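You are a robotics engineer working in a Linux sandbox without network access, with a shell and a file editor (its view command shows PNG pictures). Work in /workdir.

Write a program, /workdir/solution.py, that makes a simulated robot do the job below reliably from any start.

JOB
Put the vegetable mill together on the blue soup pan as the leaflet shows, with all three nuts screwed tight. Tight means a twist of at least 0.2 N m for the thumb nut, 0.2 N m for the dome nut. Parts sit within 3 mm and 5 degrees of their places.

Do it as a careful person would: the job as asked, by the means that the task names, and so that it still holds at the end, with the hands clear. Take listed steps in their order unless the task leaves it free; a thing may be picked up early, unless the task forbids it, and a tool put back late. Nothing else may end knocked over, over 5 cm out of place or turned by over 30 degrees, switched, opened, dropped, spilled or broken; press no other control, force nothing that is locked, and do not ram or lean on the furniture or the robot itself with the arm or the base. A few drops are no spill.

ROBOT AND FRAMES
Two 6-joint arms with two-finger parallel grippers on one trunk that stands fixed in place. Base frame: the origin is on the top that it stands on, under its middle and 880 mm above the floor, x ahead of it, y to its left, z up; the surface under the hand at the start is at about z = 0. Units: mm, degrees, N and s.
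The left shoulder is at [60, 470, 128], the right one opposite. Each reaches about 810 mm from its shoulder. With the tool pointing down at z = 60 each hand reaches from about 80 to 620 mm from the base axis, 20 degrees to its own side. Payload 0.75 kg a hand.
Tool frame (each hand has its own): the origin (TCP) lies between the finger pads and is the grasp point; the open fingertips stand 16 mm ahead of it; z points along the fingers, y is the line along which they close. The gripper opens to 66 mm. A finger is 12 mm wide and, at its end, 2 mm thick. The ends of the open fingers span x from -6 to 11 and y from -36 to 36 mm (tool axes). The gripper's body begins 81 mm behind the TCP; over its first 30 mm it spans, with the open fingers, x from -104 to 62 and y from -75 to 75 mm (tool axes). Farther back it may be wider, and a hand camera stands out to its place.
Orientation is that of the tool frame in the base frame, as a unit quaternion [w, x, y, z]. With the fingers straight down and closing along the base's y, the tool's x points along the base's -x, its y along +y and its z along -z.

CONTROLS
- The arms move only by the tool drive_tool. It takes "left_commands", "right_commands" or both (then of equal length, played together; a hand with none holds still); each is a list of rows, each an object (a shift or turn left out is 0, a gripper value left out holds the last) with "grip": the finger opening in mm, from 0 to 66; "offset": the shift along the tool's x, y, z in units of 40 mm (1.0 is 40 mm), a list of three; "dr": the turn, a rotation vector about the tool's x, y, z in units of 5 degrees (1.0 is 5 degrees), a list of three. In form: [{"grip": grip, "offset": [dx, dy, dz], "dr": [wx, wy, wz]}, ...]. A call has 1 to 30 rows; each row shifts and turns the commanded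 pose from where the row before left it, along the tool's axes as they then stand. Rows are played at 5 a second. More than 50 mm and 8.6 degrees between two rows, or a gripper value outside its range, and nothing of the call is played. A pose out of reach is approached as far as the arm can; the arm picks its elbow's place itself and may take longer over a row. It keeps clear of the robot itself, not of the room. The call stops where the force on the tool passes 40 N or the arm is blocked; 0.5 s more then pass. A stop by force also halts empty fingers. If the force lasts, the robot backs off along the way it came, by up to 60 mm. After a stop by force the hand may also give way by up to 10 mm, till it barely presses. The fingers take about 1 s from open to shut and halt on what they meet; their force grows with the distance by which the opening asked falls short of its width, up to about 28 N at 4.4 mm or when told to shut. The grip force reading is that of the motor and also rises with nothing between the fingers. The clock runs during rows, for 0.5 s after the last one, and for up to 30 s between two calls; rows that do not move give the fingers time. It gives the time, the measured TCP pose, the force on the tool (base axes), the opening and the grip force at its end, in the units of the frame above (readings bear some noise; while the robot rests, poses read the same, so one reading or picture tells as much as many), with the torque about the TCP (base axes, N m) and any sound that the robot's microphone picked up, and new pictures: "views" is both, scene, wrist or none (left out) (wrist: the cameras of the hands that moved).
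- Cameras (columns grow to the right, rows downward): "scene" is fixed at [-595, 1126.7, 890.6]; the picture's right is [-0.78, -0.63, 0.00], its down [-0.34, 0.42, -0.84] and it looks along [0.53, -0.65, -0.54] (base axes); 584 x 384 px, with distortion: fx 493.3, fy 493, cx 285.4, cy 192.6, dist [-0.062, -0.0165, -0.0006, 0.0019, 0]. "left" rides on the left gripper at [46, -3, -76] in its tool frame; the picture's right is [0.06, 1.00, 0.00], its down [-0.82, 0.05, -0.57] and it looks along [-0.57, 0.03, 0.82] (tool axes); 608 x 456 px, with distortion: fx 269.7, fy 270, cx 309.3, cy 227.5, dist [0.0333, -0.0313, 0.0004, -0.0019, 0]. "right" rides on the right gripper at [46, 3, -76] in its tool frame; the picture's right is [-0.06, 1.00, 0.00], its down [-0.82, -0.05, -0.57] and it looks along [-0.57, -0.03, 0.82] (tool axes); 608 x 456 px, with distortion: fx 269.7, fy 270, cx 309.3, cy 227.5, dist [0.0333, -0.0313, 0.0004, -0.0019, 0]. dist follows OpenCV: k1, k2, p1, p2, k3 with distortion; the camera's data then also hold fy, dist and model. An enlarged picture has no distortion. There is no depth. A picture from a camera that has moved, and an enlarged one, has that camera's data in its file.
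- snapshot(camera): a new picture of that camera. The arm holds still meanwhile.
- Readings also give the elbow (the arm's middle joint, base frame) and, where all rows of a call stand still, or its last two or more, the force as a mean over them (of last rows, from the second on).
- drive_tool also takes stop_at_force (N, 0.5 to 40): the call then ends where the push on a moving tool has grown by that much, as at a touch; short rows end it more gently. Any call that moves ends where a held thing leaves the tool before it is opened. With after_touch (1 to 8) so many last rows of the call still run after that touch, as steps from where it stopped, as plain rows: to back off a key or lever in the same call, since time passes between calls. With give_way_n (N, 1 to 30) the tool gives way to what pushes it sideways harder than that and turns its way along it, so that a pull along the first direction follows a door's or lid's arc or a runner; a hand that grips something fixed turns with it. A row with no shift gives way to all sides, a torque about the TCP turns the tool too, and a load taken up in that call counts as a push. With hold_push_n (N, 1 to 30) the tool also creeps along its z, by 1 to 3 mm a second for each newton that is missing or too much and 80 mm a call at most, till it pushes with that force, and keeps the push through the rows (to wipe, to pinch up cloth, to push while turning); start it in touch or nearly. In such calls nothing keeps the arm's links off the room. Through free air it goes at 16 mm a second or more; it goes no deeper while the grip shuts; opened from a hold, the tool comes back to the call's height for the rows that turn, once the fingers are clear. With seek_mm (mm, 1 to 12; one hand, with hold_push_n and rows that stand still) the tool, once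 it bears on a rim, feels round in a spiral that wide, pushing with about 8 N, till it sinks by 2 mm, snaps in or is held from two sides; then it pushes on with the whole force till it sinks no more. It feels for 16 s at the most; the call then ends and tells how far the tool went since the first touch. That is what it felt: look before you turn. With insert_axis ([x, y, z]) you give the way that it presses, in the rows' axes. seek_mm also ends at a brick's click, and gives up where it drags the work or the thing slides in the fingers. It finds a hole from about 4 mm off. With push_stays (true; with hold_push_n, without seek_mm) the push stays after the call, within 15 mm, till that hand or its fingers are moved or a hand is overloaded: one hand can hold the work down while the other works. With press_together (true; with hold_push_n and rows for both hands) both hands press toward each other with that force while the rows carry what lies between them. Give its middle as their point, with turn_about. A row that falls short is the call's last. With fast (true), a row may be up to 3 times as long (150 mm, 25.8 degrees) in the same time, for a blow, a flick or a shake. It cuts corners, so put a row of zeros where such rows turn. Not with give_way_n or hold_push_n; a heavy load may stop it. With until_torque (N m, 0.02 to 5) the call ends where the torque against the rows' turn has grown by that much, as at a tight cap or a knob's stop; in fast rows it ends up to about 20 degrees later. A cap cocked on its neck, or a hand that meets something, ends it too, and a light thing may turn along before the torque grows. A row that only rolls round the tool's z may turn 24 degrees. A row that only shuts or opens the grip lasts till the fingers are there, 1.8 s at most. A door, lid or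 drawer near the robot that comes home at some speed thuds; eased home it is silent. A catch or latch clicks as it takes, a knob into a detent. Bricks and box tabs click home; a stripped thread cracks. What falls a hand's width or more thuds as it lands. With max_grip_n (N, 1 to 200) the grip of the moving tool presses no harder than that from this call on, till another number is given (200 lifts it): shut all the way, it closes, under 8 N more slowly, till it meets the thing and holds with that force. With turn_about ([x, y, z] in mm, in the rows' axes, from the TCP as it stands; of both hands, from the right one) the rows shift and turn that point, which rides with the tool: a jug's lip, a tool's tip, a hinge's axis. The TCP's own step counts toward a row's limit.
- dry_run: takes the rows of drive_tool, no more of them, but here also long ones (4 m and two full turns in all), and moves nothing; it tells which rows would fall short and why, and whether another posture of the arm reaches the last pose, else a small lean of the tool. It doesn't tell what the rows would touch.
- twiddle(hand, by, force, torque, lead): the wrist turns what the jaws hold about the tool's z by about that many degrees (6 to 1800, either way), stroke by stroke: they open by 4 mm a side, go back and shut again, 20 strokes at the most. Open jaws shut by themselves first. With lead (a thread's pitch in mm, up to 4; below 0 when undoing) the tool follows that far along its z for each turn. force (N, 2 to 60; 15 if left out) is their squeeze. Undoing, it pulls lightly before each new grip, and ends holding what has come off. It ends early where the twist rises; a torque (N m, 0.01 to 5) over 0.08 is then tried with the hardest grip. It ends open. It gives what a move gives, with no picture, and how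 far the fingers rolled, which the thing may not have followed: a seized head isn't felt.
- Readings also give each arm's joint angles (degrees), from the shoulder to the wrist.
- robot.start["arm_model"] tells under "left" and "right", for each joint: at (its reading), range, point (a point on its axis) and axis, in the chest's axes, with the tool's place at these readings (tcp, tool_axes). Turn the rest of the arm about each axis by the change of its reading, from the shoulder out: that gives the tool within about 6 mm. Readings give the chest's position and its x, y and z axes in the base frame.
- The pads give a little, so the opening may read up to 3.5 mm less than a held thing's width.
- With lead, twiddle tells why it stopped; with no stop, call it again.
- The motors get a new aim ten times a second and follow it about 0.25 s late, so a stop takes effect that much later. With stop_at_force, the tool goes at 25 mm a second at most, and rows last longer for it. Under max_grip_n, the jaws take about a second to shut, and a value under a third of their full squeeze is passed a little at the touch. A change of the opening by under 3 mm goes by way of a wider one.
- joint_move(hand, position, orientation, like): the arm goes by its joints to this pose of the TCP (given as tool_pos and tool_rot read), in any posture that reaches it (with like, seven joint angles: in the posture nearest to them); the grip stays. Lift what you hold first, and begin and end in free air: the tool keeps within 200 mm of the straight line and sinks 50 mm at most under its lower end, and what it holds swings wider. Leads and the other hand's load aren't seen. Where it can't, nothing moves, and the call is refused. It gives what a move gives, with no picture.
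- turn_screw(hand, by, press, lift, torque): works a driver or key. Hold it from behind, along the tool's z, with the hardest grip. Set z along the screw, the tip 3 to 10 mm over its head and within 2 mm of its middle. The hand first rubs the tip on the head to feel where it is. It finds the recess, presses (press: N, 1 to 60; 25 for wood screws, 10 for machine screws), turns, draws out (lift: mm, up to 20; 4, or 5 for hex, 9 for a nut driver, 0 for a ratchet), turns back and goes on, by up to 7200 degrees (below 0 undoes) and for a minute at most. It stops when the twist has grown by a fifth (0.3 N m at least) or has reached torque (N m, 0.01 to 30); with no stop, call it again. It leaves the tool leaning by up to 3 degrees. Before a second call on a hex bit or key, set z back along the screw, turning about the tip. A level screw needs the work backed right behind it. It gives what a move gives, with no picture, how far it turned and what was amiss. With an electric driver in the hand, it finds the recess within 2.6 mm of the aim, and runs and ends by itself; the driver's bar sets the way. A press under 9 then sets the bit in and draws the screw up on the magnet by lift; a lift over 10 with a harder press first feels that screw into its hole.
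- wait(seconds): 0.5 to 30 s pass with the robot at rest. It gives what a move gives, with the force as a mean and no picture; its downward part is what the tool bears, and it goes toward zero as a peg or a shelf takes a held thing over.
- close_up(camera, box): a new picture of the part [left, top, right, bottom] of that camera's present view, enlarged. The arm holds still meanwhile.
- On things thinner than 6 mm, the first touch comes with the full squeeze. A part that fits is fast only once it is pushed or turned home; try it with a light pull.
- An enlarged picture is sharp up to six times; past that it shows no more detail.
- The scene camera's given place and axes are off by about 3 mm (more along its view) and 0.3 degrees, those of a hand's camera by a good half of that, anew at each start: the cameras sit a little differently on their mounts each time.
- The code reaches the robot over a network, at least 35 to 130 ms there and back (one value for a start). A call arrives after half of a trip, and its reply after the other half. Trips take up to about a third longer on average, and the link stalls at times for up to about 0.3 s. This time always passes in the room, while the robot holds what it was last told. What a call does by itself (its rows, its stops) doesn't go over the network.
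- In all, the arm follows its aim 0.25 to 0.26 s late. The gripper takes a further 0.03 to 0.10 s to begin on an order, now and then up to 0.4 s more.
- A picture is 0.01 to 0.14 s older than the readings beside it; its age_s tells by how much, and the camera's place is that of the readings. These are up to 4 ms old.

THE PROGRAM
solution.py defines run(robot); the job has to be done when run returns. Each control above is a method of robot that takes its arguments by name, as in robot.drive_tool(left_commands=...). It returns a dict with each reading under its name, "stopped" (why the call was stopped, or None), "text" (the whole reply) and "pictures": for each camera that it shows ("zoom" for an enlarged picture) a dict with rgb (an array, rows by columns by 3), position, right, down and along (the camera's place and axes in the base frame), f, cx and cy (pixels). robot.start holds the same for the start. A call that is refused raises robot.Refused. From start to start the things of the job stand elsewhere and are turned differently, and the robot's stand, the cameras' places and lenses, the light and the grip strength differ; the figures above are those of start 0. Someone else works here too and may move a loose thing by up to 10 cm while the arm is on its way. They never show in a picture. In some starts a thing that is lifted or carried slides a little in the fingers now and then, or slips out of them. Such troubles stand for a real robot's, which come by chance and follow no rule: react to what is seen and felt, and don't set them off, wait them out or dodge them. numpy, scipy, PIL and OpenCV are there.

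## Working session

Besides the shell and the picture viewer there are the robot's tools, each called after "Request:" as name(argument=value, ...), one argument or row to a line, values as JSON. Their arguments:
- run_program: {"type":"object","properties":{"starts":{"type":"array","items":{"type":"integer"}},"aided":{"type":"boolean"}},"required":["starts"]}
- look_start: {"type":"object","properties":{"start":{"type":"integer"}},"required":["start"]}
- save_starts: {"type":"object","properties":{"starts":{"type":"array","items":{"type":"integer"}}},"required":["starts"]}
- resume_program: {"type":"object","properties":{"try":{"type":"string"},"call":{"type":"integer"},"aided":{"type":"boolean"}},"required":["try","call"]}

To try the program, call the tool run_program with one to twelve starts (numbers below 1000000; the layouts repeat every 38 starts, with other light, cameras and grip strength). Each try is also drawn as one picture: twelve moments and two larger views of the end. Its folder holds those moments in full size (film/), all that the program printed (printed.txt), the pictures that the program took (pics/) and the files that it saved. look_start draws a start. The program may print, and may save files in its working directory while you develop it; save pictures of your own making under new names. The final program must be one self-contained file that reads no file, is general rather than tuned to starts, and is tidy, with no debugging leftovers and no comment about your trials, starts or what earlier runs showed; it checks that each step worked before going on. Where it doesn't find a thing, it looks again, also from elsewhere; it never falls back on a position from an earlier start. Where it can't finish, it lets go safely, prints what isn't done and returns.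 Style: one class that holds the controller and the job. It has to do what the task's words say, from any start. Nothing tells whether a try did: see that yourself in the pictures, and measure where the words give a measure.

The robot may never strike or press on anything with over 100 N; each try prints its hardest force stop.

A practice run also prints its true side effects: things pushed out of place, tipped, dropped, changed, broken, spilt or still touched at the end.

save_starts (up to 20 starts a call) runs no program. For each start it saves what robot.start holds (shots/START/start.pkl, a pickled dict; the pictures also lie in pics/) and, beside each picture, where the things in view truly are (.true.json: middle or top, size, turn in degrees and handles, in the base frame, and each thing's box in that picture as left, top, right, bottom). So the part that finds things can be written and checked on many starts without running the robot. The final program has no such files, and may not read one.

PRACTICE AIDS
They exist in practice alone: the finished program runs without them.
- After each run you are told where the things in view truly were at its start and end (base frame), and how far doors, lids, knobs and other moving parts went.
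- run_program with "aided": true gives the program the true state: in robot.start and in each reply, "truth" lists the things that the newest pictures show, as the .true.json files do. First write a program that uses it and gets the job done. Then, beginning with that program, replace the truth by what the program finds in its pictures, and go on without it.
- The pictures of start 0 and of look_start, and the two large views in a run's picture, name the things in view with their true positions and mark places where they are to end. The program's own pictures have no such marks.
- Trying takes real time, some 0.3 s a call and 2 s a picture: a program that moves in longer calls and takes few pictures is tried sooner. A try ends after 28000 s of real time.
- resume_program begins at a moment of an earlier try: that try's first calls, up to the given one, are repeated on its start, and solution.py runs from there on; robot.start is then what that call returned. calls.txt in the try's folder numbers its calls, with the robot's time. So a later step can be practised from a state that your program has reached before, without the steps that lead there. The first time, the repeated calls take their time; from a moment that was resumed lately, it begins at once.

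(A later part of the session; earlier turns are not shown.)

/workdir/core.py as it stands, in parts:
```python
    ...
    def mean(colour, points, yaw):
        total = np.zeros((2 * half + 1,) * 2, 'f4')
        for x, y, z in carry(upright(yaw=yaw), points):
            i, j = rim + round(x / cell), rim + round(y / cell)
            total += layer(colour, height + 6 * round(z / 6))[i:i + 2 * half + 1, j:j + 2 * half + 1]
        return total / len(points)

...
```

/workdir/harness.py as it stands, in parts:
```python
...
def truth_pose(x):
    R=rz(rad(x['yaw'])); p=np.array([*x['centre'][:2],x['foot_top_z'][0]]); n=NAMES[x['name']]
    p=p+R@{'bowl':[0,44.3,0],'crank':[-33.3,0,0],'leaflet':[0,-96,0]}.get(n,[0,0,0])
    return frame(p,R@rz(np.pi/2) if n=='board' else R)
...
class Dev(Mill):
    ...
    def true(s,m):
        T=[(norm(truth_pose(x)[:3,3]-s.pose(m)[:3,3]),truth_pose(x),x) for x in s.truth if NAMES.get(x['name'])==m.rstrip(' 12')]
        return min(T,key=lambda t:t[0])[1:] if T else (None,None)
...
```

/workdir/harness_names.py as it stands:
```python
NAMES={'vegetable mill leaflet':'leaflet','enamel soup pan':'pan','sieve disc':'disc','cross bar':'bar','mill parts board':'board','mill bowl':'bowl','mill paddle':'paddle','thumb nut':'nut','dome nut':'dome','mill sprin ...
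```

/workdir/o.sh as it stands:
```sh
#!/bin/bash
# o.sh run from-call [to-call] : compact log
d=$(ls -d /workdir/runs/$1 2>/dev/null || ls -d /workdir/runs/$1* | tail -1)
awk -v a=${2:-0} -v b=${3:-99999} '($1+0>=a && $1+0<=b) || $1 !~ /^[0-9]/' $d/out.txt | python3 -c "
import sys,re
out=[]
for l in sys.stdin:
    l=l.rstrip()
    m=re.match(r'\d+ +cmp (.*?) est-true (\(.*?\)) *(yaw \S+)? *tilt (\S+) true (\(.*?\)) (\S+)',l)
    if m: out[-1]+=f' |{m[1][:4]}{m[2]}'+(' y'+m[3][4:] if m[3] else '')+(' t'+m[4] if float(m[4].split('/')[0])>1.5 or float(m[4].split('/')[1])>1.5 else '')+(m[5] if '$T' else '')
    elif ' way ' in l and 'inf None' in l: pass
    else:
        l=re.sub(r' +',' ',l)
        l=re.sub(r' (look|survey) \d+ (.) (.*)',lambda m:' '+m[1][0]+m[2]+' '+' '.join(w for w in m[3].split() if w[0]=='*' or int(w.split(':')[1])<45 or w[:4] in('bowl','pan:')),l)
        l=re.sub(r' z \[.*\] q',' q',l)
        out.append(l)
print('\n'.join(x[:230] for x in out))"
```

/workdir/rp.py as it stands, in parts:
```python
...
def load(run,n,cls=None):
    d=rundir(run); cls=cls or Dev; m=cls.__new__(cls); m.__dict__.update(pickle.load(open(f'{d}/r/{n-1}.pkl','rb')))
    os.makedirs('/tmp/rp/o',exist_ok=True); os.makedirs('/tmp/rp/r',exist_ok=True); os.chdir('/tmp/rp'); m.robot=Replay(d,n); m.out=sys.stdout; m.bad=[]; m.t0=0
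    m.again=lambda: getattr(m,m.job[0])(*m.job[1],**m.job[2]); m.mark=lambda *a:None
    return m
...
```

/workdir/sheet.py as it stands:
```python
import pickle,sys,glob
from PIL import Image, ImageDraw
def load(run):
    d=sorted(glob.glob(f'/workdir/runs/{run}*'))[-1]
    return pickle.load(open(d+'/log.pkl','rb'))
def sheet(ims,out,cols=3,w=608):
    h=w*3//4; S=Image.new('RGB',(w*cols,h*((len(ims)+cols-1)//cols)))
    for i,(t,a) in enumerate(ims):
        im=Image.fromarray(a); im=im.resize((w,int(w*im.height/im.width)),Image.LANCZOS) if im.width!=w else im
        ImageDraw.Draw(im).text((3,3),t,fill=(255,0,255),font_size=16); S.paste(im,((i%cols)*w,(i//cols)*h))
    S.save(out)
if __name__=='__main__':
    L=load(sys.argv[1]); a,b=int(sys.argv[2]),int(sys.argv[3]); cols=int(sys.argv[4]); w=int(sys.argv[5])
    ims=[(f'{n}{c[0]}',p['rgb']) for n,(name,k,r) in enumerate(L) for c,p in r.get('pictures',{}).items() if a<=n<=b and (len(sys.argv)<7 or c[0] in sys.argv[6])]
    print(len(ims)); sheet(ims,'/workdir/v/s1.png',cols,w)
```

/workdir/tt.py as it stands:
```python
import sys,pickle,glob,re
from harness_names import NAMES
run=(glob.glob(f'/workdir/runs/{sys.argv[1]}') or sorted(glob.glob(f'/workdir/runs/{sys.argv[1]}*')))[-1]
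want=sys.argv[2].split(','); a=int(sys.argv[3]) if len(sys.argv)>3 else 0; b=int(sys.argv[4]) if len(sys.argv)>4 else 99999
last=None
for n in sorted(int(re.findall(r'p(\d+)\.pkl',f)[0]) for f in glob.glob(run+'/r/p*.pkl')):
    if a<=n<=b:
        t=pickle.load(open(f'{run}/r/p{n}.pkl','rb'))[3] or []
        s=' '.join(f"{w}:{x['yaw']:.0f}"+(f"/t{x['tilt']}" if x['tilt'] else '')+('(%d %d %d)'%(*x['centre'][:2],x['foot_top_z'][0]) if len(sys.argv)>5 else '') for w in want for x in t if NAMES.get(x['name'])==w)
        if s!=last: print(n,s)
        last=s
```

View /workdir/v/s1.png

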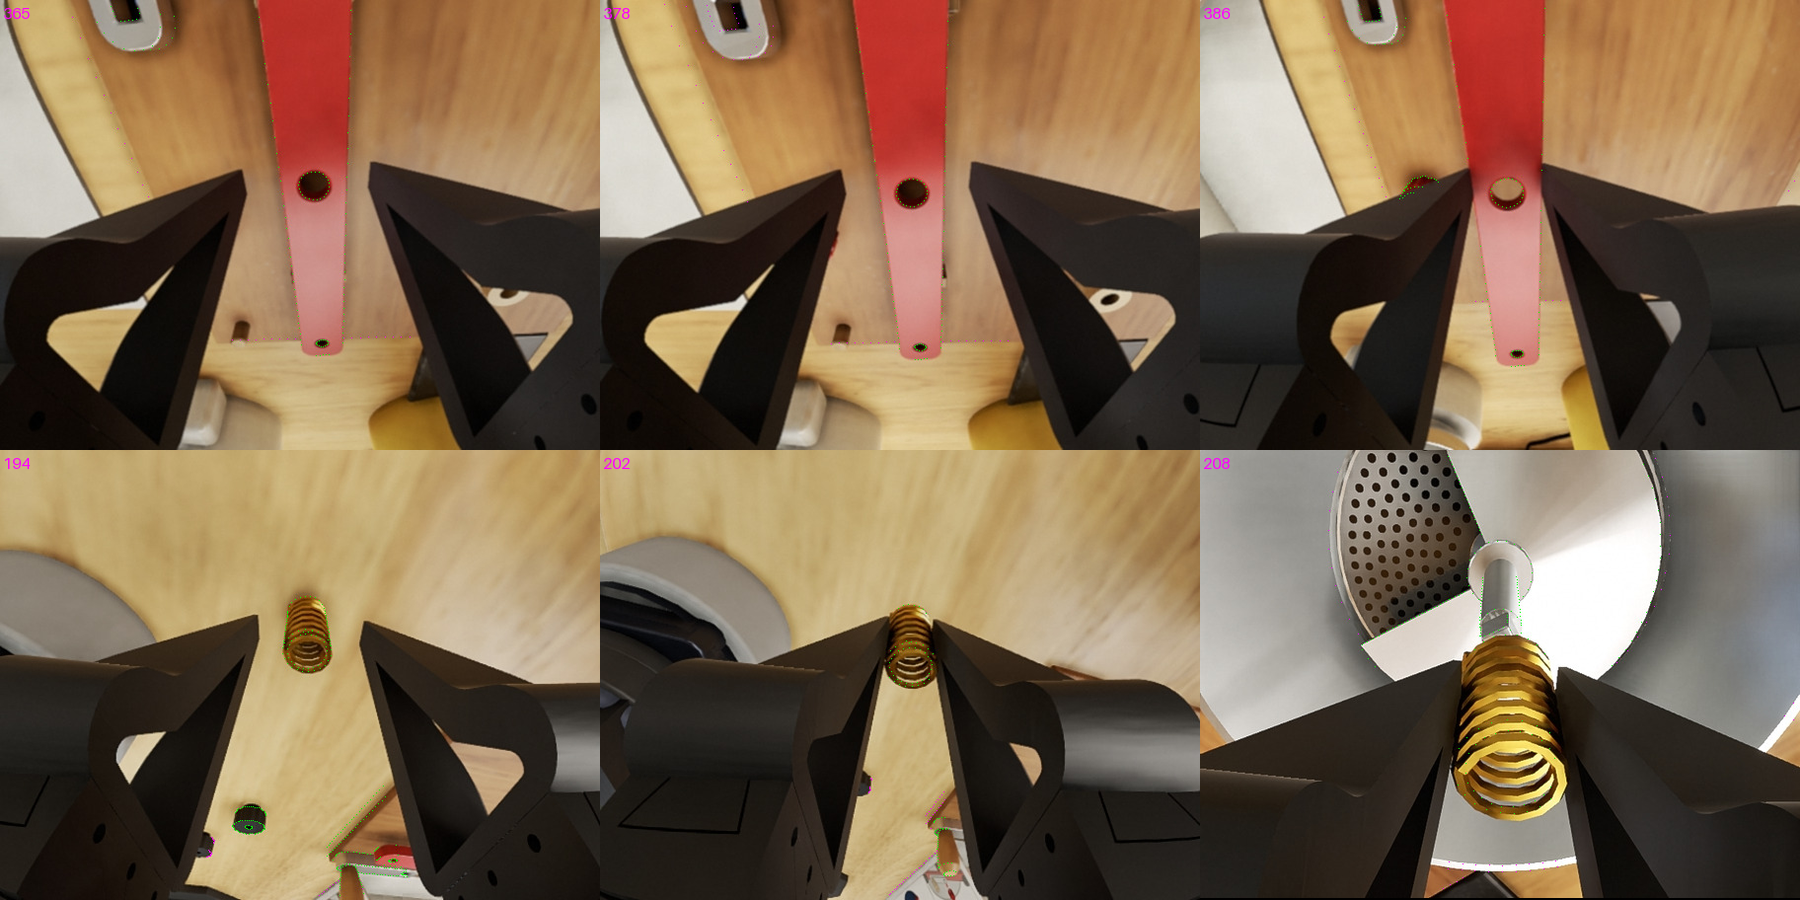

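```bash
cd /workdir; ./o.sh 038_start2 76 96 | grep -v " route \| way " | cut -c1-170; ./o.sh 038_start2 273 295 | grep -v " route \| way " | cut -c1-170 | head -14;  python3 tt.py 038_start2 disc 0 110 p; python3 tt.py 038_start2 bar 0 300 p; ./o.sh 038_start5 37 112 | grep -v " route \|settle" | cut -c1-170
```

```text
76 ll *bowl:74 |bowl(1.8 0.8 0.1) y0
76 seated bowl True (-1.0 -1.0 0.0 0.1 0.0 0.5)
76 STEP install disc try 0 clock 99 cpu 15
79 ll *disc:79 |disc(0.6 0.7 0.9)
81 ll *disc:75 |disc(0.6 0.9 0.8)
83 ll *disc:77 |disc(0.6 1.0 0.8)
87 settle 3 (0.0 0.3 -0.5 0.1 -0.1 -0.1)
88 closed disc 19.8
90 ll *disc:32 |disc(0.2 -1.4 44.8)
90 TROUBLE the disc is not where it was @ ['install', 'pick', 'pick', 'expect']
90 STEP install disc try 1 clock 117 cpu 18
91 TEXT right joints allow a turn about the tool's z of: [140.0, -200.0] | stopped in row 1 (left hand): the held thing left the tool; the commanded pose is now the measu
91 TROUBLE stopped in row 1 (left hand): the held thing left the tool; the commanded pose is now the measured one @ ['install', 'need', 'find', 'view_more', 'grip', 'driv
92 STEP install disc try 2 clock 119 cpu 18
96 sr pan:61 bowl:71 *disc:112 |disc(0.0 0.3 2.5)
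 bowl (0.3 0.4 0.7 0.3 -0.1 0.5)
 disc (-1.0 -0.7 0.1 -0.1 -0.1 1.2)
 paddle (-0.4 -0.3 -0.9 -0.8 2.0 -4.3)
 spring (0.7 0.5 -1.8 0.3 -0.6 0.4)
 bar (0.3 0.0 -0.4 -0.2 0.0 0.1)
 nut 1 (-0.0 0.1 -0.1 -0.2 -0.2 5.4)
 nut 2 (-0.1 0.1 -0.2 0.6 -0.4 3.2)
 crank (-0.9 -0.4 0.3 0.7 -0.8 6.4)
 dome (-0.8 0.2 0.6 -1.0 -0.7 5.5)
273 ll bowl:77 *spri:80 |spri(1.2 1.6 -2.8)
273 seated spring True (0.6 0.7 -2.3 0.2 -0.0 0.4)
273 STEP install bar try 0 clock 318 cpu 35
276 ll *bar:81 |bar(0.5 2.0 0.4) y-0
278 ll *bar:80 |bar(0.5 2.1 0.4) y-0
280 ll *bar:79 |bar(0.5 2.1 0.4) y-0
285 settle 4 (1.4 -0.8 2.7 -0.4 -0.2 -0.0)
286 closed bar 25.1
287 TEXT left joints allow a turn about the tool's z of: [250.0, -90.0] | stopped in row 6 (left hand): the held thing left the tool; the commanded pose is now the measur
287 TROUBLE stopped in row 6 (left hand): the held thing left the tool; the commanded pose is now the measured one @ ['install', 'pick', 'pick', 'withdraw', 'glide', 'gli
290 STEP install bar try 1 clock 337 cpu 35
293 sl pan:72 bowl:68 *bar:106 |bar(-0.2 1.6 1.4) y0
 bowl (0.3 0.4 0.7 0.3 -0.1 0.5)
 disc (-1.0 -0.7 0.1 -0.1 -0.1 1.2)
6 disc:90(238 20 9)
90 disc:91(238 21 9)
6 bar:0(310 -83 21)
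37 sr disc:44 pan:69 *bar:97 |bar(0.2 2.5 -0.5) y1 t2.7/0
37 STEP bring_pan_near try 0 clock 64 cpu 12
37 STEP install bowl try 0 clock 64 cpu 13
37 way bowl 0.1 left (37 -78 53) lean 30 (310 244 73)
41 ll *bowl:74 pan:74 |bowl(-6.5 3.1 -0.3) y0
43 ll *bowl:74 |bowl(-6.4 3.1 -0.3) y0
45 ll *bowl:78 |bowl(-6.4 3.0 -0.3) y0
47 closed bowl 2.3
49 ll *bowl:74 |bowl(-5.3 4.9 1.6) y1
49 INHAND bowl (1.7 -0.4 -0.0 -0.5 0.2 -1.7)
51 ll *pan:83 *bowl:76 |bowl(-2.0 4.4 1.2) y-1 |pan(-2.9 3.3 0.1) y1
53 ll *bowl:71 *pan:81 |bowl(-2.3 4.3 0.1) y0 |pan(-2.8 3.4 0.1) y1
55 ll *bowl:71 *pan:84 |bowl(-3.4 4.3 1.3) y-0 |pan(-2.7 3.5 0.1) y1
68 SINK (1.0 -0.7 -0.4 -0.2 -0.3 0.3) 14.4/1 11.6/1 9.5/0 6.4/0 5.1/1 2.0/1 -0.3/2 -0.3/8
69 ll *bowl:73 |bowl(-1.5 3.9 0.0) y-0
73 ll *bowl:67 |bowl(-2.0 4.4 0.1) y1
73 seated bowl True (-0.8 0.8 0.0 0.1 0.1 1.2)
73 STEP install disc try 0 clock 107 cpu 15
73 way disc 0.0 left (0 0 21) lean 0 (311 245 76)
76 ll *disc:80 |disc(-0.7 2.9 0.5)
78 ll *disc:71 |disc(-1.0 3.1 0.4)
80 ll *disc:74 |disc(-1.1 3.2 0.4)
82 closed disc 19.6
84 ll *disc:77 |disc(-1.2 3.2 1.5)
84 INHAND disc (0.0 0.5 0.3 0.1 0.0 0.2)
86 ll *disc:78 *bowl:83 |disc(-4.2 4.5 2.0) |bowl(-3.7 5.3 0.1) y1
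88 ll *disc:81 *bowl:93 |disc(-3.4 4.4 1.7) |bowl(-3.7 5.3 0.1) y1
90 ll *disc:81 *bowl:95 |disc(-4.2 4.7 0.8) |bowl(-3.7 5.3 0.1) y1
101 SINK (-0.9 -0.2 0.7 0.4 0.1 0.5) 8.7/2 4.9/2 3.3/2 1.5/3 0.5/7 0.4/2
102 ll *disc:76 |disc(-3.5 4.3 0.4)
106 ll bowl:77 *disc:77 |disc(-3.5 4.2 0.3)
106 seated disc True (-0.8 0.5 0.2 0.1 -0.1 0.5)
106 STEP install paddle try 0 clock 141 cpu 19
106 way paddle 1.0 left (-1 2 71) lean 15 (309 245 81)
109 ll *padd:67 |padd(-1.1 5.6 0.1) y1
111 ll *padd:78 |padd(-1.0 5.8 0.1) y1
 bowl (-0.7 1.6 0.3 0.1 -1.3 -6.9)
 disc (-0.3 2.1 0.2 -0.0 -0.2 0.3)
 paddle (-0.7 1.5 -0.1 -0.7 1.6 -5.5)
 spring (1.1 0.5 -1.9 0.7 0.2 -0.8)
 bar (-0.6 0.0 -0.2 -0.9 -0.1 0.1)
 nut 1 (0.0 -0.3 -0.1 -0.0 0.1 6.5)
 nut 2 (-0.1 0.1 -0.1 0.5 0.5 6.8)
 crank (-0.9 -0.3 -7.6 2.4 -1.7 -1.5)
```

```bash
cd /workdir; ./o.sh 038_start5 520 750 | grep -v " way \|settle" | cut -c1-190 | grep -v "^ "; python3 tt.py 038_start5 bowl,paddle,crank,dome 540 760 p
```

```text
520 ll *cran:67 |cran(0.1 -1.5 0.6) y1
522 ll *cran:67 |cran(0.1 -1.5 0.7) y1
524 ll *cran:67 |cran(0.1 -1.5 0.7) y1
530 closed crank 19.8
532 ll *cran:76 |cran(0.2 -0.7 2.3) y-1
532 INHAND crank (2.2 1.0 -1.9 0.0 -0.3 -0.7)
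532 route l (306 228 232) q (-54 12 79 17 112 -142) 0.1s
535 ll bowl:74 *cran:76 *padd:86 |cran(-3.2 2.6 0.8) y-0 t2.5/2 |padd(-4.2 3.0 -0.5) y1
539 ll bowl:70 *cran:78 *padd:83
539 ll *cran:77 *padd:0 |cran(-3.1 3.1 0.1) y-0 |padd(-4.1 3.0 -0.5) y1
554 SINK (-0.1 0.2 -0.0 -0.2 -0.0 -0.0) 16.5/3 14.2/2 12.4/1 10.2/2 7.6/5 4.9/3 3.3/4 0.1/4 -0.0/3
555 ll bowl:66 *cran:75 |cran(-2.7 3.6 0.4) y-0
559 ll bowl:68 *cran:73 |cran(-4.1 5.9 9.3) y1 t5.9/7
559 seated crank True (-0.6 -0.2 0.1 0.2 5.3 -0.3)
559 STEP fasten dome try 0 clock 723 cpu 50
560 route l (52 -90 71) q (-91 46 48 -2 85 -73) 0.2s
562 ll *dome:74 |dome(-1.8 -1.2 0.0)
564 ll *dome:72 |dome(-1.8 -1.1 0.1)
566 ll *dome:75 |dome(-1.7 -1.1 0.1)
572 closed dome 23.2
574 ll *dome:81 |dome(0.0 -0.2 -0.3)
574 INHAND dome (2.1 -0.4 0.1 -0.2 -0.6 -1.2)
574 route l (306 248 231) q (-42 -5 95 -1 89 29) 0.1s
576 ll bowl:75 *padd:85 *dome:73 |dome(-3.7 2.8 0.1) |padd(-3.9 3.8 0.6) y1
579 ll bowl:79 *dome:74 *padd:89
579 ll *dome:75 *padd:85 |dome(-3.5 3.9 -0.0) t1.3/2 |padd(-3.9 3.9 0.6) y2
586 SINK (0.5 -0.5 -0.5 -0.2 -0.1 -0.0) 4.3/3 1.3/4 -0.6/15 -0.5/6
587 ll bowl:78 *dome:71 |dome(-3.3 3.2 0.4) t0.7/2
591 ll bowl:81 *dome:66 |dome(-3.9 3.6 1.2) t2.1/2
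591 seated dome True (-0.6 0.0 7.1 -0.6 0.6 0.3)
592 route l (180 400 326) q (-29 -37 103 -2 113 -32) 0.0s
593 route r (306 129 202) q (58 29 84 107 34 62) 0.1s
595 lr *cran:61 bowl:59 pan:81 |cran(-3.9 6.8 9.4) y1 t6.8/7
597 lr *cran:67 bowl:62 pan:70 |cran(-3.4 6.7 10.8) y0 t7.7/7
599 lr *cran:70 bowl:63 |cran(-3.4 6.6 9.7) y0 t6.7/7
601 post (-0.5 0.0 -0.1 -0.0 0.2 -0.1) (-0.2 0.2 0.3 0.2 0.1 -0.2)
603 route l (307 245 247) q (-42 -5 92 -2 92 -162) 0.0s
605 ll bowl:65 *dome:68 |dome(-3.9 4.1 0.7) t2.0/2
607 ll bowl:64 *dome:67 |dome(-4.0 4.1 0.8) t1.9/2
609 ll bowl:67 *dome:71 |dome(-4.0 4.2 0.8) t1.8/2
615 post (-1.1 0.2 -1.3 0.1 0.4 -0.3) (-0.9 0.3 -0.6 0.2 0.2 -0.4)
616 closed dome 23.6
617 roll 323 q 159 twist 0.03
620 ll *cran:71 *bowl:70 *dome:69 |dome(-4.8 4.5 0.7) t2.0/2 |bowl(-4.7 4.8 0.3) y0 |cran(-5.9 7.7 11.3) y1 t9.3/9
620 seated dome True (0.2 0.8 5.9 -0.4 0.8 0.5)
625 post (-1.7 -0.0 -2.2 0.2 0.4 -0.2) (-1.9 -0.2 -3.0 -0.1 0.5 -0.3)
626 closed dome 24.1
627 roll 322 q 159 twist 0.05
630 ll *cran:69 *bowl:66 *dome:66 |dome(-4.7 4.1 -0.1) |bowl(-4.0 4.2 0.3) y1 |cran(-6.5 7.0 9.0) y0 t10.7/8
630 seated dome True (0.9 0.1 5.2 0.3 0.8 2.3)
636 post (-3.1 -0.4 -3.6 -0.1 0.5 0.1) (-1.0 -0.3 -2.1 -0.2 0.1 -0.1)
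637 closed dome 23.8
638 roll 323 q 159 twist 0.05
641 ll *cran:77 *bowl:67 *dome:71 |dome(-4.7 4.7 -0.4) |bowl(-4.7 4.2 0.3) y1 |cran(-6.9 7.2 6.6) y0 t8.4/8
641 seated dome True (0.7 -0.5 4.1 0.9 0.2 -0.1)
643 post (-1.0 0.4 -0.7 -0.0 0.1 -0.0) (-1.2 0.3 -1.2 -0.2 0.1 -0.1)
644 closed dome 24.3
645 roll 323 q 159 twist 0.04
648 ll *cran:82 *bowl:69 *dome:63 |dome(-4.3 4.0 -0.0) |bowl(-4.8 4.0 0.3) y1 |cran(-7.5 6.4 7.8) y1 t9.5/8
648 seated dome True (-0.2 -0.7 3.5 0.6 -0.3 1.9)
651 post (-0.5 0.7 1.0 -0.0 0.0 -0.1) (-0.5 0.9 1.0 0.1 -0.0 -0.0)
652 closed dome 23.9
653 roll 322 q 159 twist -0.00
656 ll *cran:73 *bowl:66 *dome:70 |dome(-4.8 4.2 -0.0) |bowl(-4.5 4.8 0.3) y1 |cran(-6.6 6.5 3.9) y1 t6.0/6
656 seated dome True (-0.6 -0.2 2.2 -0.1 -1.0 5.7)
659 post (-0.2 0.9 2.6 0.3 -0.1 0.1) (-0.2 0.9 2.5 0.3 -0.1 -0.1)
660 closed dome 23.2
661 roll 322 q 159 twist 0.04
664 ll *cran:74 *bowl:66 *dome:72 |dome(-4.7 4.7 -0.0) t1.6/1 |bowl(-4.6 4.5 0.3) y1 |cran(-7.3 5.8 1.0) y1 t4.7/4
664 seated dome True (-0.7 0.5 1.6 -1.0 -0.8 -0.3)
667 post (-0.5 0.9 2.8 0.4 -0.0 0.1) (-0.5 0.9 2.8 0.4 -0.1 0.0)
668 closed dome 23.4
669 TEXT left joints allow a turn about the tool's z of: [30.0, -310.0] | stopped in row 28 (left hand): the torque grew by the amount asked; the commanded pose is now the measured one
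669 roll 322 stop q 140 twist -0.03
670 roll 4 q 143 twist 0.07
671 roll 4 q 147 twist 0.20
672 roll 4 q 151 twist 0.22
673 roll 4 q 155 twist 0.22
674 roll 4 q 159 twist 0.27
675 roll 4 q 162 twist 0.29
676 roll 4 q 166 twist 0.30
679 ll *cran:62 *bowl:74 *dome:68 |dome(-4.5 4.9 -0.1) |bowl(-4.5 4.4 0.3) y1 |cran(-7.4 5.3 -4.3) y0 t5.4/1
679 seated dome True (-0.3 0.8 0.7 -1.1 0.3 -2.6)
685 post (-5.8 2.6 2.5 0.3 0.1 0.5) (2.4 -1.8 -2.2 -0.2 0.1 -0.1)
686 closed dome 23.6
687 TEXT left joints allow a turn about the tool's z of: [320.0, -20.0] | stopped in row 3 (left hand): the torque grew by the amount asked; the commanded pose is now the measured one
687 roll 322 stop q -150 twist -0.03
688 roll 4 q -147 twist 0.04
689 roll 4 q -143 twist 0.05
690 roll 4 q -140 twist 0.18
691 roll 4 q -135 twist 0.12
692 roll 4 q -131 twist 0.17
693 roll 4 q -127 twist 0.19
694 roll 4 q -123 twist 0.16
695 roll 4 q -119 twist 0.18
696 roll 4 q -116 twist 0.22
697 roll 4 q -112 twist 0.20
698 roll 4 q -108 twist 0.21
699 roll 4 q -104 twist 0.24
700 roll 4 q -100 twist 0.29
701 roll 4 q -96 twist 0.27
702 roll 4 q -92 twist 0.24
703 roll 4 q -88 twist 0.24
704 roll 4 q -84 twist 0.25
705 roll 4 q -80 twist 0.26
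706 roll 4 q -76 twist 0.22
707 roll 4 q -72 twist 0.28
708 roll 4 q -68 twist 0.32
709 roll 4 q -64 twist 0.26
710 roll 4 q -60 twist 0.33
711 roll 4 q -56 twist 0.30
712 roll 4 q -52 twist 0.32
713 roll 4 q -48 twist 0.39
714 roll 2 q -46 twist 0.35
716 ll *cran:53 padd:29 nut2:0 *bowl:65 *dome:67 |dome(-5.0 4.1 0.0) |bowl(-4.8 3.6 0.2) y0 t2.2/0 |cran(-2.0 5.1 -5.6) y-0
716 seated dome False (-2.4 3.5 0.4 -1.1 -0.7 6.4)
716 TROUBLE the dome has left its thread @ ['fasten', 'screw']
721 STEP fasten dome try 1 clock 955 cpu 63
721 seated dome False (-2.4 3.5 0.4 -1.1 -0.7 6.4)
722 route r (180 -400 326) q (29 -37 103 1 117 29) 0.1s
723 route l (308 244 240) q (-42 -4 92 -2 92 2) 0.0s
725 ll bowl:70 *dome:65 |dome(-4.1 3.9 0.1)
727 ll bowl:75 *dome:58 |dome(-4.0 3.9 0.4)
729 ll bowl:77 *dome:64 |dome(-3.9 3.8 0.4)
731 closed dome 24.8
733 ll bowl:9 padd:19 bar:13 boar:14 cran:23 *dome:66 |dome(-3.8 2.8 0.4) t1.4/2
733 INHAND dome (-0.1 0.1 0.6 -0.1 -0.0 0.4)
733 route l (311 245 231) q (-42 -3 93 -2 91 -5) 0.0s
735 ll bowl:9 cran:20 bar:14 boar:30 *dome:69 *padd:31 |dome(-3.2 3.5 0.5) t2.1/2 |padd(-5.2 3.8 -37.4) y-1 t2.1/2
735 TROUBLE the paddle is not where it was @ ['fasten', 'install', 'place', 'expect']
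735 STEP fasten dome try 2 clock 974 cpu 65
735 seated dome False (1.6 0.9 40.4 0.1 0.1 -0.2)
735 route l (312 245 231) q (-41 -3 93 -2 91 -5) 0.0s
737 ll bowl:7 cran:19 bar:15 boar:33 *padd:38 *dome:69 |dome(-3.3 3.9 0.4) t2.0/2 |padd(-6.2 3.8 -37.4) y-2 t2.1/2
737 TROUBLE the paddle is not where it was @ ['fasten', 'install', 'place', 'expect']
737 STEP fasten dome try 3 clock 976 cpu 66
737 seated dome False (1.6 -0.1 40.3 0.1 0.2 -0.1)
737 route l (313 246 231) q (-41 -3 92 -2 91 -5) 0.0s
739 ll bowl:8 cran:22 bar:11 boar:36 *padd:35 *dome:69 |dome(-3.7 3.6 1.1) t2.0/3 |padd(-7.2 2.8 -38.4) y-2 t2.1/3
739 TROUBLE the paddle is not where it was @ ['fasten', 'install', 'place', 'expect']
739 STEP fasten dome try 4 clock 977 cpu 66
739 seated dome False (1.7 -1.9 41.1 -0.3 0.1 0.4)
739 route l (310 245 231) q (-42 -3 93 -2 91 -6) 0.0s
741 ll bowl:9 cran:23 boar:33 bar:14 *dome:69 *padd:34 |dome(-3.6 3.1 1.0) t2.1/3 |padd(-4.2 4.8 -36.4) y-2 t2.1/3
741 TROUBLE the paddle is not where it was @ ['fasten', 'install', 'place', 'expect']
741 STEP fasten dome try 5 clock 978 cpu 67
741 seated dome False (0.4 1.8 40.0 0.1 0.1 -0.2)
741 route l (313 245 231) q (-41 -2 92 -2 91 -6) 0.0s
743 ll bowl:7 cran:21 bar:13 boar:30 *padd:33 *dome:68 |dome(-3.2 3.2 1.1) t2.2/3 |padd(-5.2 2.8 -36.4) y-2 t2.1/3
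743 TROUBLE the paddle is not where it was @ ['fasten', 'install', 'place', 'expect']
743 STEP fasten dome try 6 clock 980 cpu 67
743 seated dome False (1.9 -0.3 40.0 0.1 -0.0 -0.3)
743 route l (311 246 231) q (-42 -3 93 -2 91 -6) 0.0s
745 ll bowl:8 cran:21 boar:33 bar:13 *dome:69 *padd:44 |dome(-3.8 3.3 1.2) t2.3/3 |padd(-4.2 3.8 -36.4) y-2 t2.1/3
745 TROUBLE the paddle is not where it was @ ['fasten', 'install', 'place', 'expect']
745 STEP fasten dome try 7 clock 981 cpu 68
745 seated dome False (1.6 1.5 40.1 0.2 -0.1 0.1)
745 route l (311 245 231) q (-42 -3 93 -2 91 -6) 0.0s
747 ll bowl:9 cran:22 bar:13 boar:27 *dome:68 *padd:35 |dome(-3.7 3.3 1.2) t2.2/3 |padd(-4.2 3.8 -35.4) y-2 t2.1/3
747 TROUBLE the paddle is not where it was @ ['fasten', 'install', 'place', 'expect']
747 STEP leave try 0 clock 982 cpu 68
747 route l (60 240 55) q (-90 -14 140 -1 53 -4) 0.2s
748 TEXT left joints allow a turn about the tool's z of: [170.0, -170.0] | stops so far: 1, the hardest at 49 N | stopped in row 22 (left hand): the force on the tool passed its limit at 49 
748 TROUBLE stopped in row 22 (left hand): the force on the tool passed its limit at 49 N (the readings are from after the stop); the commanded pose is now the measured one @ ['leave', 'plac
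749 STEP leave try 1 clock 988 cpu 69
749 route l (60 240 55) q (-90 -14 140 -1 53 -3) 0.0s
750 TEXT left joints allow a turn about the tool's z of: [170.0, -170.0] | stops so far: 2, the hardest at 49 N | stopped in row 2 (left hand): the force on the tool passed its limit at 46 N
750 TROUBLE stopped in row 2 (left hand): the force on the tool passed its limit at 46 N (the readings are from after the stop); the commanded pose is now the measured one @ ['leave', 'place
555 bowl:177(314 288 73) paddle:-91/t1(310 244 80) crank:-91/t1(309 210 157) dome:55(53 -88 0)
559 bowl:177(314 288 73) paddle:-91/t1(311 244 80) crank:-91/t7(310 208 149) dome:55(53 -88 0)
574 bowl:177(314 288 73) paddle:-91/t1(311 244 80) crank:-91/t7(310 208 149) dome:52(52 -91 45)
576 bowl:177(314 288 73) paddle:-91/t1(311 244 80) crank:-91/t7(310 208 149) dome:-3/t1(309 249 215)
578 bowl:177(314 288 73) paddle:-91/t1(311 244 80) crank:-91/t7(310 208 149) dome:-2/t2(310 242 188)
587 bowl:177(314 288 73) paddle:-91/t2(311 244 80) crank:-91/t7(310 207 149) dome:-1/t2(311 242 175)
620 bowl:177(314 287 73) paddle:-96/t2(311 244 79) crank:-97/t9(308 207 148) dome:41/t2(311 242 174)
630 bowl:176(314 287 73) paddle:-98/t1(311 243 80) crank:-99/t8(307 207 149) dome:86/t1(311 242 174)
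641 bowl:176(315 287 73) paddle:-97(312 243 81) crank:-97/t8(309 207 150) dome:131(312 242 173)
648 bowl:176(315 287 73) paddle:-97/t1(311 243 80) crank:-97/t8(309 207 149) dome:175/t1(311 242 172)
656 bowl:176(315 286 73) paddle:-96/t1(313 242 80) crank:-96/t6(309 207 151) dome:-136/t1(312 242 171)
664 bowl:176(315 286 73) paddle:-99/t1(311 242 79) crank:-96/t4(309 207 153) dome:-93/t1(312 241 170)
679 bowl:176(315 286 73) paddle:-107/t1(312 242 80) crank:-101/t1(306 209 157) dome:-43/t1(312 241 169)
716 bowl:176(315 286 73) paddle:-107/t1(312 242 80) crank:-100/t1(306 209 157) dome:-138/t1(312 241 169)
725 bowl:176(315 286 73) paddle:-106/t1(312 242 80) crank:-100/t1(306 208 157) dome:-138/t1(312 241 169)
733 bowl:176/t1(314 287 108) paddle:-106/t2(311 243 117) crank:-100/t2(305 209 193) dome:-138/t2(311 242 207)
735 bowl:-176/t1(311 288 111) paddle:-98/t2(314 244 119) crank:-92/t2(314 209 196) dome:-129/t2(314 242 210)
737 bowl:-176/t1(312 288 111) paddle:-97/t2(315 244 119) crank:-91/t2(315 209 196) dome:-129/t2(315 242 210)
739 bowl:-175/t1(314 289 112) paddle:-97/t3(316 245 120) crank:-90/t3(317 210 196) dome:-128/t3(317 243 210)
741 bowl:-176/t1(311 287 110) paddle:-97/t3(313 243 118) crank:-91/t3(314 207 195) dome:-129/t3(314 241 209)
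743 bowl:-176/t1(312 289 110) paddle:-97/t3(314 245 118) crank:-91/t3(315 209 195) dome:-129/t3(315 243 209)
745 bowl:-176/t1(310 288 110) paddle:-97/t3(313 244 118) crank:-90/t3(314 208 195) dome:-128/t3(314 242 209)
747 bowl:-176/t1(311 288 109) paddle:-97/t3(313 244 117) crank:-91/t3(314 208 194) dome:-129/t3(314 242 208)
```

```bash
cd /workdir; cat > tw.sh <<'E'
#!/bin/bash
for r in "$@"; do echo "== $r"; awk '/STEP fasten/{printf "\n%s %s%s: ",$1,$4,$5} /STEP/{on=($3=="fasten")} on&&$2=="roll"{ if($3>100) printf "[%s%s] ",($4=="stop"?"S":""),$NF; else printf "%s ",substr($NF,length($NF)-1)} END{print ""}' runs/$r/out.txt | sed 's/0\.//g'; done
E
chmod +x tw.sh; ./tw.sh 038_start1 038_start2 038_start5; python3 tt.py 038_start2 bowl,paddle,crank,dome 740 920;  ./o.sh 038_start1 971 1210 | grep -v " way \|settle\|route" | cut -c1-150 | grep "SLID\|TROU\|\*pan.*|" 
```

```text
== 038_start1

465 nut1: [03] [05] [07] [04] [03] [03] [S-21] 14 19 26 30 31 37 37 
572 nut2: [08] [05] [06] [05] [02] [01] [S-14] 17 16 18 22 25 36 36 
757 dometry: [05] [-01] [05] [03] [05] [04] [S-04] 05 12 16 14 18 19 21 [S-20] 01 06 18 21 25 25 23 26 24 33 25 31 27 30 32 31 34 40 36 
== 038_start2

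334 nut1: [02] [03] [04] [03] [06] [03] [03] [S-18] 16 22 23 21 18 03 05 14 27 27 27 28 26 18 29 29 24 [S03] 31 33 22 08 16 18 18 23 29 31 46 47 
470 nut2: [01] [03] [06] [03] [08] [04] [S-14] 15 15 22 24 33 33 38 39 
651 dometry: 
678 dometry: [04] [02] [04] [03] [06] [06] [S-08] 03 08 10 09 12 13 14 16 16 16 21 17 18 19 19 25 24 [S-14] 08 06 29 28 26 52 45 
== 038_start5

278 nut1: [04] [02] [03] [03] [03] [07] [S-09] 19 20 17 22 29 34 37 
375 nut2: [03] [01] [08] [01] [03] [02] [S-17] 16 24 23 23 34 33 
559 dometry: [03] [05] [05] [04] [-00] [04] [S-03] 07 20 22 22 27 29 30 [S-03] 04 05 18 12 17 19 16 18 22 20 21 24 29 27 24 24 25 26 22 28 32 26 33 30 32 39 35 
721 dometry: 
735 dometry: 
737 dometry: 
739 dometry: 
741 dometry: 
743 dometry: 
745 dometry: 
748 bowl:83 paddle:-150 crank:-150/t7 dome:154
755 bowl:83 paddle:-151/t1 crank:-151/t5 dome:-166/t1
763 bowl:84 paddle:-153/t1 crank:-150/t3 dome:-126/t1
789 bowl:84 paddle:-156 crank:-150 dome:-90
801 bowl:84 paddle:-159/t2 crank:-153/t2 dome:-109/t2
811 bowl:84 paddle:-159/t2 crank:-153/t2 dome:-108/t2
822 bowl:84 paddle:89/t2 crank:95/t2 dome:139/t2
838 bowl:84 paddle:80/t1 crank:87/t1 dome:131/t1
865 bowl:83 paddle:80/t1 crank:86/t1 dome:131/t1
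867 bowl:88 paddle:84/t1 crank:90/t1 dome:135/t1
869 bowl:89 paddle:86/t1 crank:92/t1 dome:136/t1
871 bowl:89 paddle:86/t1 crank:92/t1 dome:137/t1
975 ll *bowl:79 *pan:63 |bowl(2.7 6.4 0.5) y1 |pan(2.2 6.7 0.2) y2
979 ll *bowl:75 *pan:71 |bowl(3.1 5.5 0.3) y1 |pan(2.5 5.6 0.2) y2
983 ll *bowl:73 *pan:77 |bowl(2.8 5.6 0.4) y1 |pan(2.5 5.7 0.1) y2
983 SLIDE bowl (-0.2 -2.0 0.3 -0.0 0.2 -0.4)
1006 SLID bowl (-0.2 1.3 0.2 -0.0 0.1 0.7)
1010 ll *bowl:82 *pan:73 |bowl(2.8 5.4 -0.2) y2 |pan(1.6 6.2 0.1) y2
1014 ll *bowl:69 *pan:72 |bowl(3.1 5.4 -0.3) y2 |pan(1.9 6.0 0.1) y2
1018 ll *bowl:74 *pan:77 |bowl(2.4 4.9 0.0) y2 |pan(1.9 6.1 0.1) y2
1018 SLIDE bowl (-0.5 1.7 -0.1 0.1 -0.0 1.1)
1039 SLID bowl (-0.2 0.8 0.0 -0.1 0.1 0.5)
1043 ll *bowl:80 *pan:72 |bowl(3.1 6.7 -0.1) y1 |pan(1.8 6.1 0.1) y2
1047 ll *bowl:88 *pan:74 |bowl(2.4 7.2 0.4) y1 |pan(1.4 6.2 0.1) y2
1051 ll *bowl:74 *pan:78 |bowl(3.3 2.9 2.3) y2 |pan(2.5 4.4 1.7) y2
1051 SLIDE bowl (-1.9 0.8 0.6 0.0 0.3 1.1)
1065 SLID bowl (-0.5 0.4 -0.0 0.2 0.1 0.7)
1069 ll *bowl:81 *pan:72 |bowl(2.6 6.2 -0.4) y1 |pan(1.6 6.1 -0.4) y2
1073 ll *bowl:74 *pan:72 |bowl(2.5 6.4 -0.5) y1 |pan(1.6 5.9 -0.5) y2
1077 ll *bowl:75 *pan:60 |bowl(6.3 2.7 0.2) y2 |pan(3.6 3.9 -0.5) y3
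1077 SLIDE bowl (-2.2 -0.6 0.8 -0.0 0.1 0.4)
1095 SLID bowl (-0.5 1.3 0.4 0.2 -0.3 0.3)
1099 ll *bowl:75 *pan:75 |bowl(3.9 5.2 0.1) y1 |pan(2.8 5.4 0.4) y2
1104 ll *bowl:75 *pan:76 |bowl(3.0 4.5 1.5) y1 |pan(2.7 5.4 0.1) y2
1108 ll *bowl:73 *pan:65 |bowl(2.9 4.6 1.2) y1 |pan(3.0 5.3 0.3) y2
1108 SLIDE bowl (-1.4 1.3 0.9 0.2 0.3 0.3)
1128 SLID bowl (0.5 1.3 0.5 0.1 -0.1 0.1)
1128 TROUBLE the bowl does not sit true on the pan @ ['centre_bowl']
1132 ll *bowl:82 *pan:79 |bowl(1.9 6.2 1.0) y1 |pan(2.0 5.5 -0.3) y2
1136 ll *bowl:75 *pan:60 |bowl(2.2 4.8 0.8) y1 |pan(1.0 4.1 -0.8) y1
1141 lr *bowl:66 *pan:58 |bowl(3.1 6.7 0.6) y3 |pan(1.8 5.3 -0.3) y3
1141 SLIDE bowl (1.6 0.2 0.9 -0.7 -0.3 1.4)
1159 SLID bowl (0.1 0.8 0.6 -0.6 -0.2 0.1)
1163 ll *bowl:80 *pan:69 |bowl(3.1 6.3 0.7) y1 |pan(2.0 6.5 0.3) y2
1167 ll *bowl:76 *pan:63 |bowl(3.1 7.4 0.7) y1 |pan(2.2 6.9 0.4) y2
1172 lr *bowl:68 *pan:62 |bowl(4.7 7.1 0.5) y1 |pan(4.2 7.8 -1.7) y2
1172 SLIDE bowl (-2.0 -0.1 2.2 0.7 0.5 -0.2)
1193 SLID bowl (0.2 0.4 1.5 0.7 -0.1 0.3)
1197 ll *bowl:80 *pan:71 |bowl(2.4 2.2 1.1) y0 |pan(1.5 5.2 0.0) y2
1201 ll *bowl:78 *pan:67 |bowl(3.0 9.5 0.7) y0 |pan(2.1 8.2 0.2) y3
1206 lr *bowl:70 *pan:53 |bowl(3.1 8.2 1.4) y1 |pan(3.8 9.7 -1.2) y2
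```

```bash
cd /workdir; sed -i "s/'bowl':\[0,44.3,0\]/'bowl':[0,43.5,0]/" harness.py; grep -n "^386\|^387" runs/038_start1/out.txt | cut -c1-330; sed -n '86,92p;285,289p' runs/038_start2/calls.txt; python3 - <<'E'
import numpy as np
from PIL import Image
from sheet import sheet
L=lambda r,n:(f'{r[-2:]} {n}',np.array(Image.open(f'/workdir/runs/{r}/o/{n:04}.jpg')))
sheet([L('038_start2',83),L('038_start2',90),L('038_start5',716),L('038_start12',232),L('038_start12',247),L('038_start12',251)],'/workdir/v/s1.png',3,600)
E
```

```text
353:386   look 386 r *bar:70 dome:55 cran:65 boar:0
354:386      cmp bar est-true (7.3 4.3 -1.8) yaw 1 tilt 0.4/0 true (360 -136 62) 0.0
355:386   INHAND bar (-1.3 -1.7 -1.1 0.2 -0.7 -0.0)
356:386   route r (118 60 53) z [85, 227, 227, 56] q (84 39 63 -1 81 -36) 0.2s
357:387   TEXT right joints allow a turn about the tool's z of: [130.0, -220.0] | heard: thud | stopped in row 8 (right hand): the held thing left the tool; the commanded pose is now the measured one
358:387 TROUBLE stopped in row 8 (right hand): the held thing left the tool; the commanded pose is now the measured one @ ['install', 'place', 'travel', 'follow', 'command', 'drive']
86 112.7 s drive_tool
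87 113.5 s drive_tool
88 114.8 s drive_tool
89 116.6 s drive_tool
90 116.7 s snapshot
91 118.0 s drive_tool
92 118.8 s joint_move
285 330.0 s drive_tool
286 331.4 s drive_tool
287 333.5 s drive_tool
288 335.1 s drive_tool
289 336.5 s drive_tool
```

View /workdir/v/s1.png

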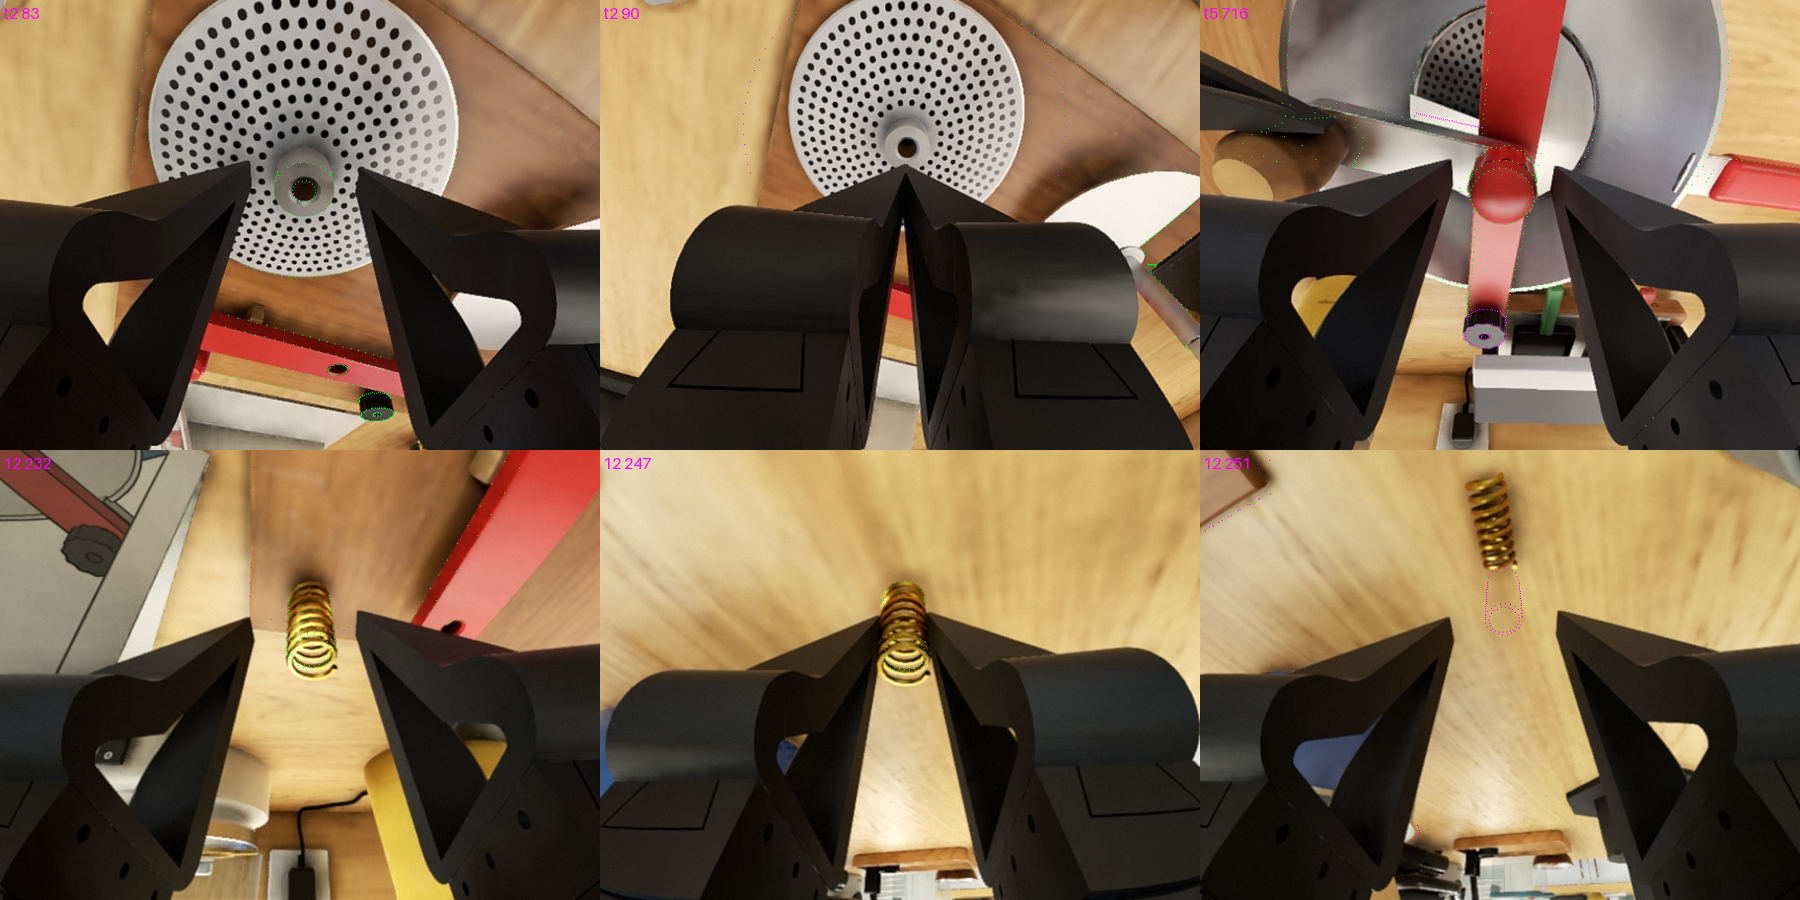

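```bash
cd /workdir; python3 - <<'E'
import json,glob,numpy as np
R=[]
for d in sorted(glob.glob('shots/*')):
    T={}
    for f in glob.glob(d+'/pics/*.true.json'):
        for x in json.load(open(f))['things']: T[x['name']]=x
    if 'vegetable mill leaflet' in T and 'mill parts board' in T:
        l,b=T['vegetable mill leaflet'],T['mill parts board']; a=np.radians(l['yaw'])
        o=np.array(l['centre'][:2])+96*np.array([np.sin(a),-np.cos(a)]); c=o-210*np.array([np.cos(a),np.sin(a)])
        R.append([*(o-b['centre'][:2]),l['yaw'],*(c-b['centre'][:2]),b['yaw'],*b['centre'][:2]])
R=np.array(R); print(len(R)); print(R.min(0).round()); print(R.max(0).round()); print(R.mean(0).round(),R.std(0).round()); print(np.corrcoef(R[:,:5].T).round(1))
E
python3 rp.py 038_start12 27,33,47 v 2>&1 | grep -i "leaf"; ls -d runs/*/r | wc -l; ls -d runs/*/r | tr '\n' ' '
```

```text
35
[-142. -393. -100. -159. -186.  -90.  310. -238.]
[ -86. -350.  -80.  -59. -140.  -90.  360.  112.]
[-107. -366.  -91. -104. -157.  -90.  349.  -44.] [16.  9.  4. 21.  9.  0. 21. 78.]
[[ 1.  -0.1  0.1  0.7 -0.1]
 [-0.1  1.  -0.7  0.4  1. ]
 [ 0.1 -0.7  1.  -0.7 -0.6]
 [ 0.7  0.4 -0.7  1.   0.4]
 [-0.1  1.  -0.6  0.4  1. ]]
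      fit leaflet 0.15 sd (4.9 5.1 2.3 0.7 0.6 4.5) moved (0.0 0.0 0.0 0.0 0.0 0.0)
      agree leaflet 0.39
      fit leaflet 0.00 sd (5.3 4.9 1.3 0.7 0.6 4.5) moved (0.0 0.0 0.0 0.0 0.0 0.0)
      agree leaflet 0.21
      fit leaflet 0.35 sd (5.0 4.9 2.1 0.6 0.7 4.5) moved (0.0 0.0 0.0 0.0 0.0 0.0)
      agree leaflet 0.28
30   survey 27 r *disc:120 *bar:113 *boar:77 padd:20 leaf:35 *cran:95 *dome:105 *spri:110
      fit leaflet 0.31 sd (5.8 5.2 1.2 0.5 0.5 4.5) moved (0.0 0.0 0.0 0.0 0.0 0.0)
      agree leaflet 0.22
      fit leaflet 0.30 sd (6.4 5.2 1.8 0.5 0.6 4.5) moved (0.0 0.0 0.0 0.0 0.0 0.0)
      agree leaflet 0.50
      fit leaflet 0.29 sd (5.3 5.3 1.2 0.5 0.6 4.5) moved (0.0 0.0 0.0 0.0 0.0 0.0)
      agree leaflet 0.20
33   survey 33 r disc:85 bar:81 boar:50 cran:63 dome:61 spri:61 *padd:100 leaf:29
      fit leaflet 0.20 sd (5.4 5.0 1.3 0.5 0.5 4.5) moved (0.0 0.0 0.0 0.0 0.0 0.0)
      agree leaflet 0.36
      fit leaflet 0.00 sd (6.4 5.1 1.1 0.5 0.5 4.5) moved (0.0 0.0 0.0 0.0 0.0 0.0)
      agree leaflet 0.09
      fit leaflet 0.32 sd (5.4 6.5 1.3 0.5 0.5 4.5) moved (0.0 0.0 0.0 0.0 0.0 0.0)
      agree leaflet 0.14
49   survey 47 r disc:83 bar:80 boar:55 padd:75 cran:67 dome:67 spri:57 nut1:29 nut2:18 leaf:32
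12
runs/031_start0/r runs/031_start12/r runs/032_start0/r runs/033_start0/r runs/034_start0/r runs/035_start0/r runs/036_start0/r runs/037_start0/r runs/038_start1/r runs/038_start12/r runs/038_start2/r runs/038_start5/r 
```

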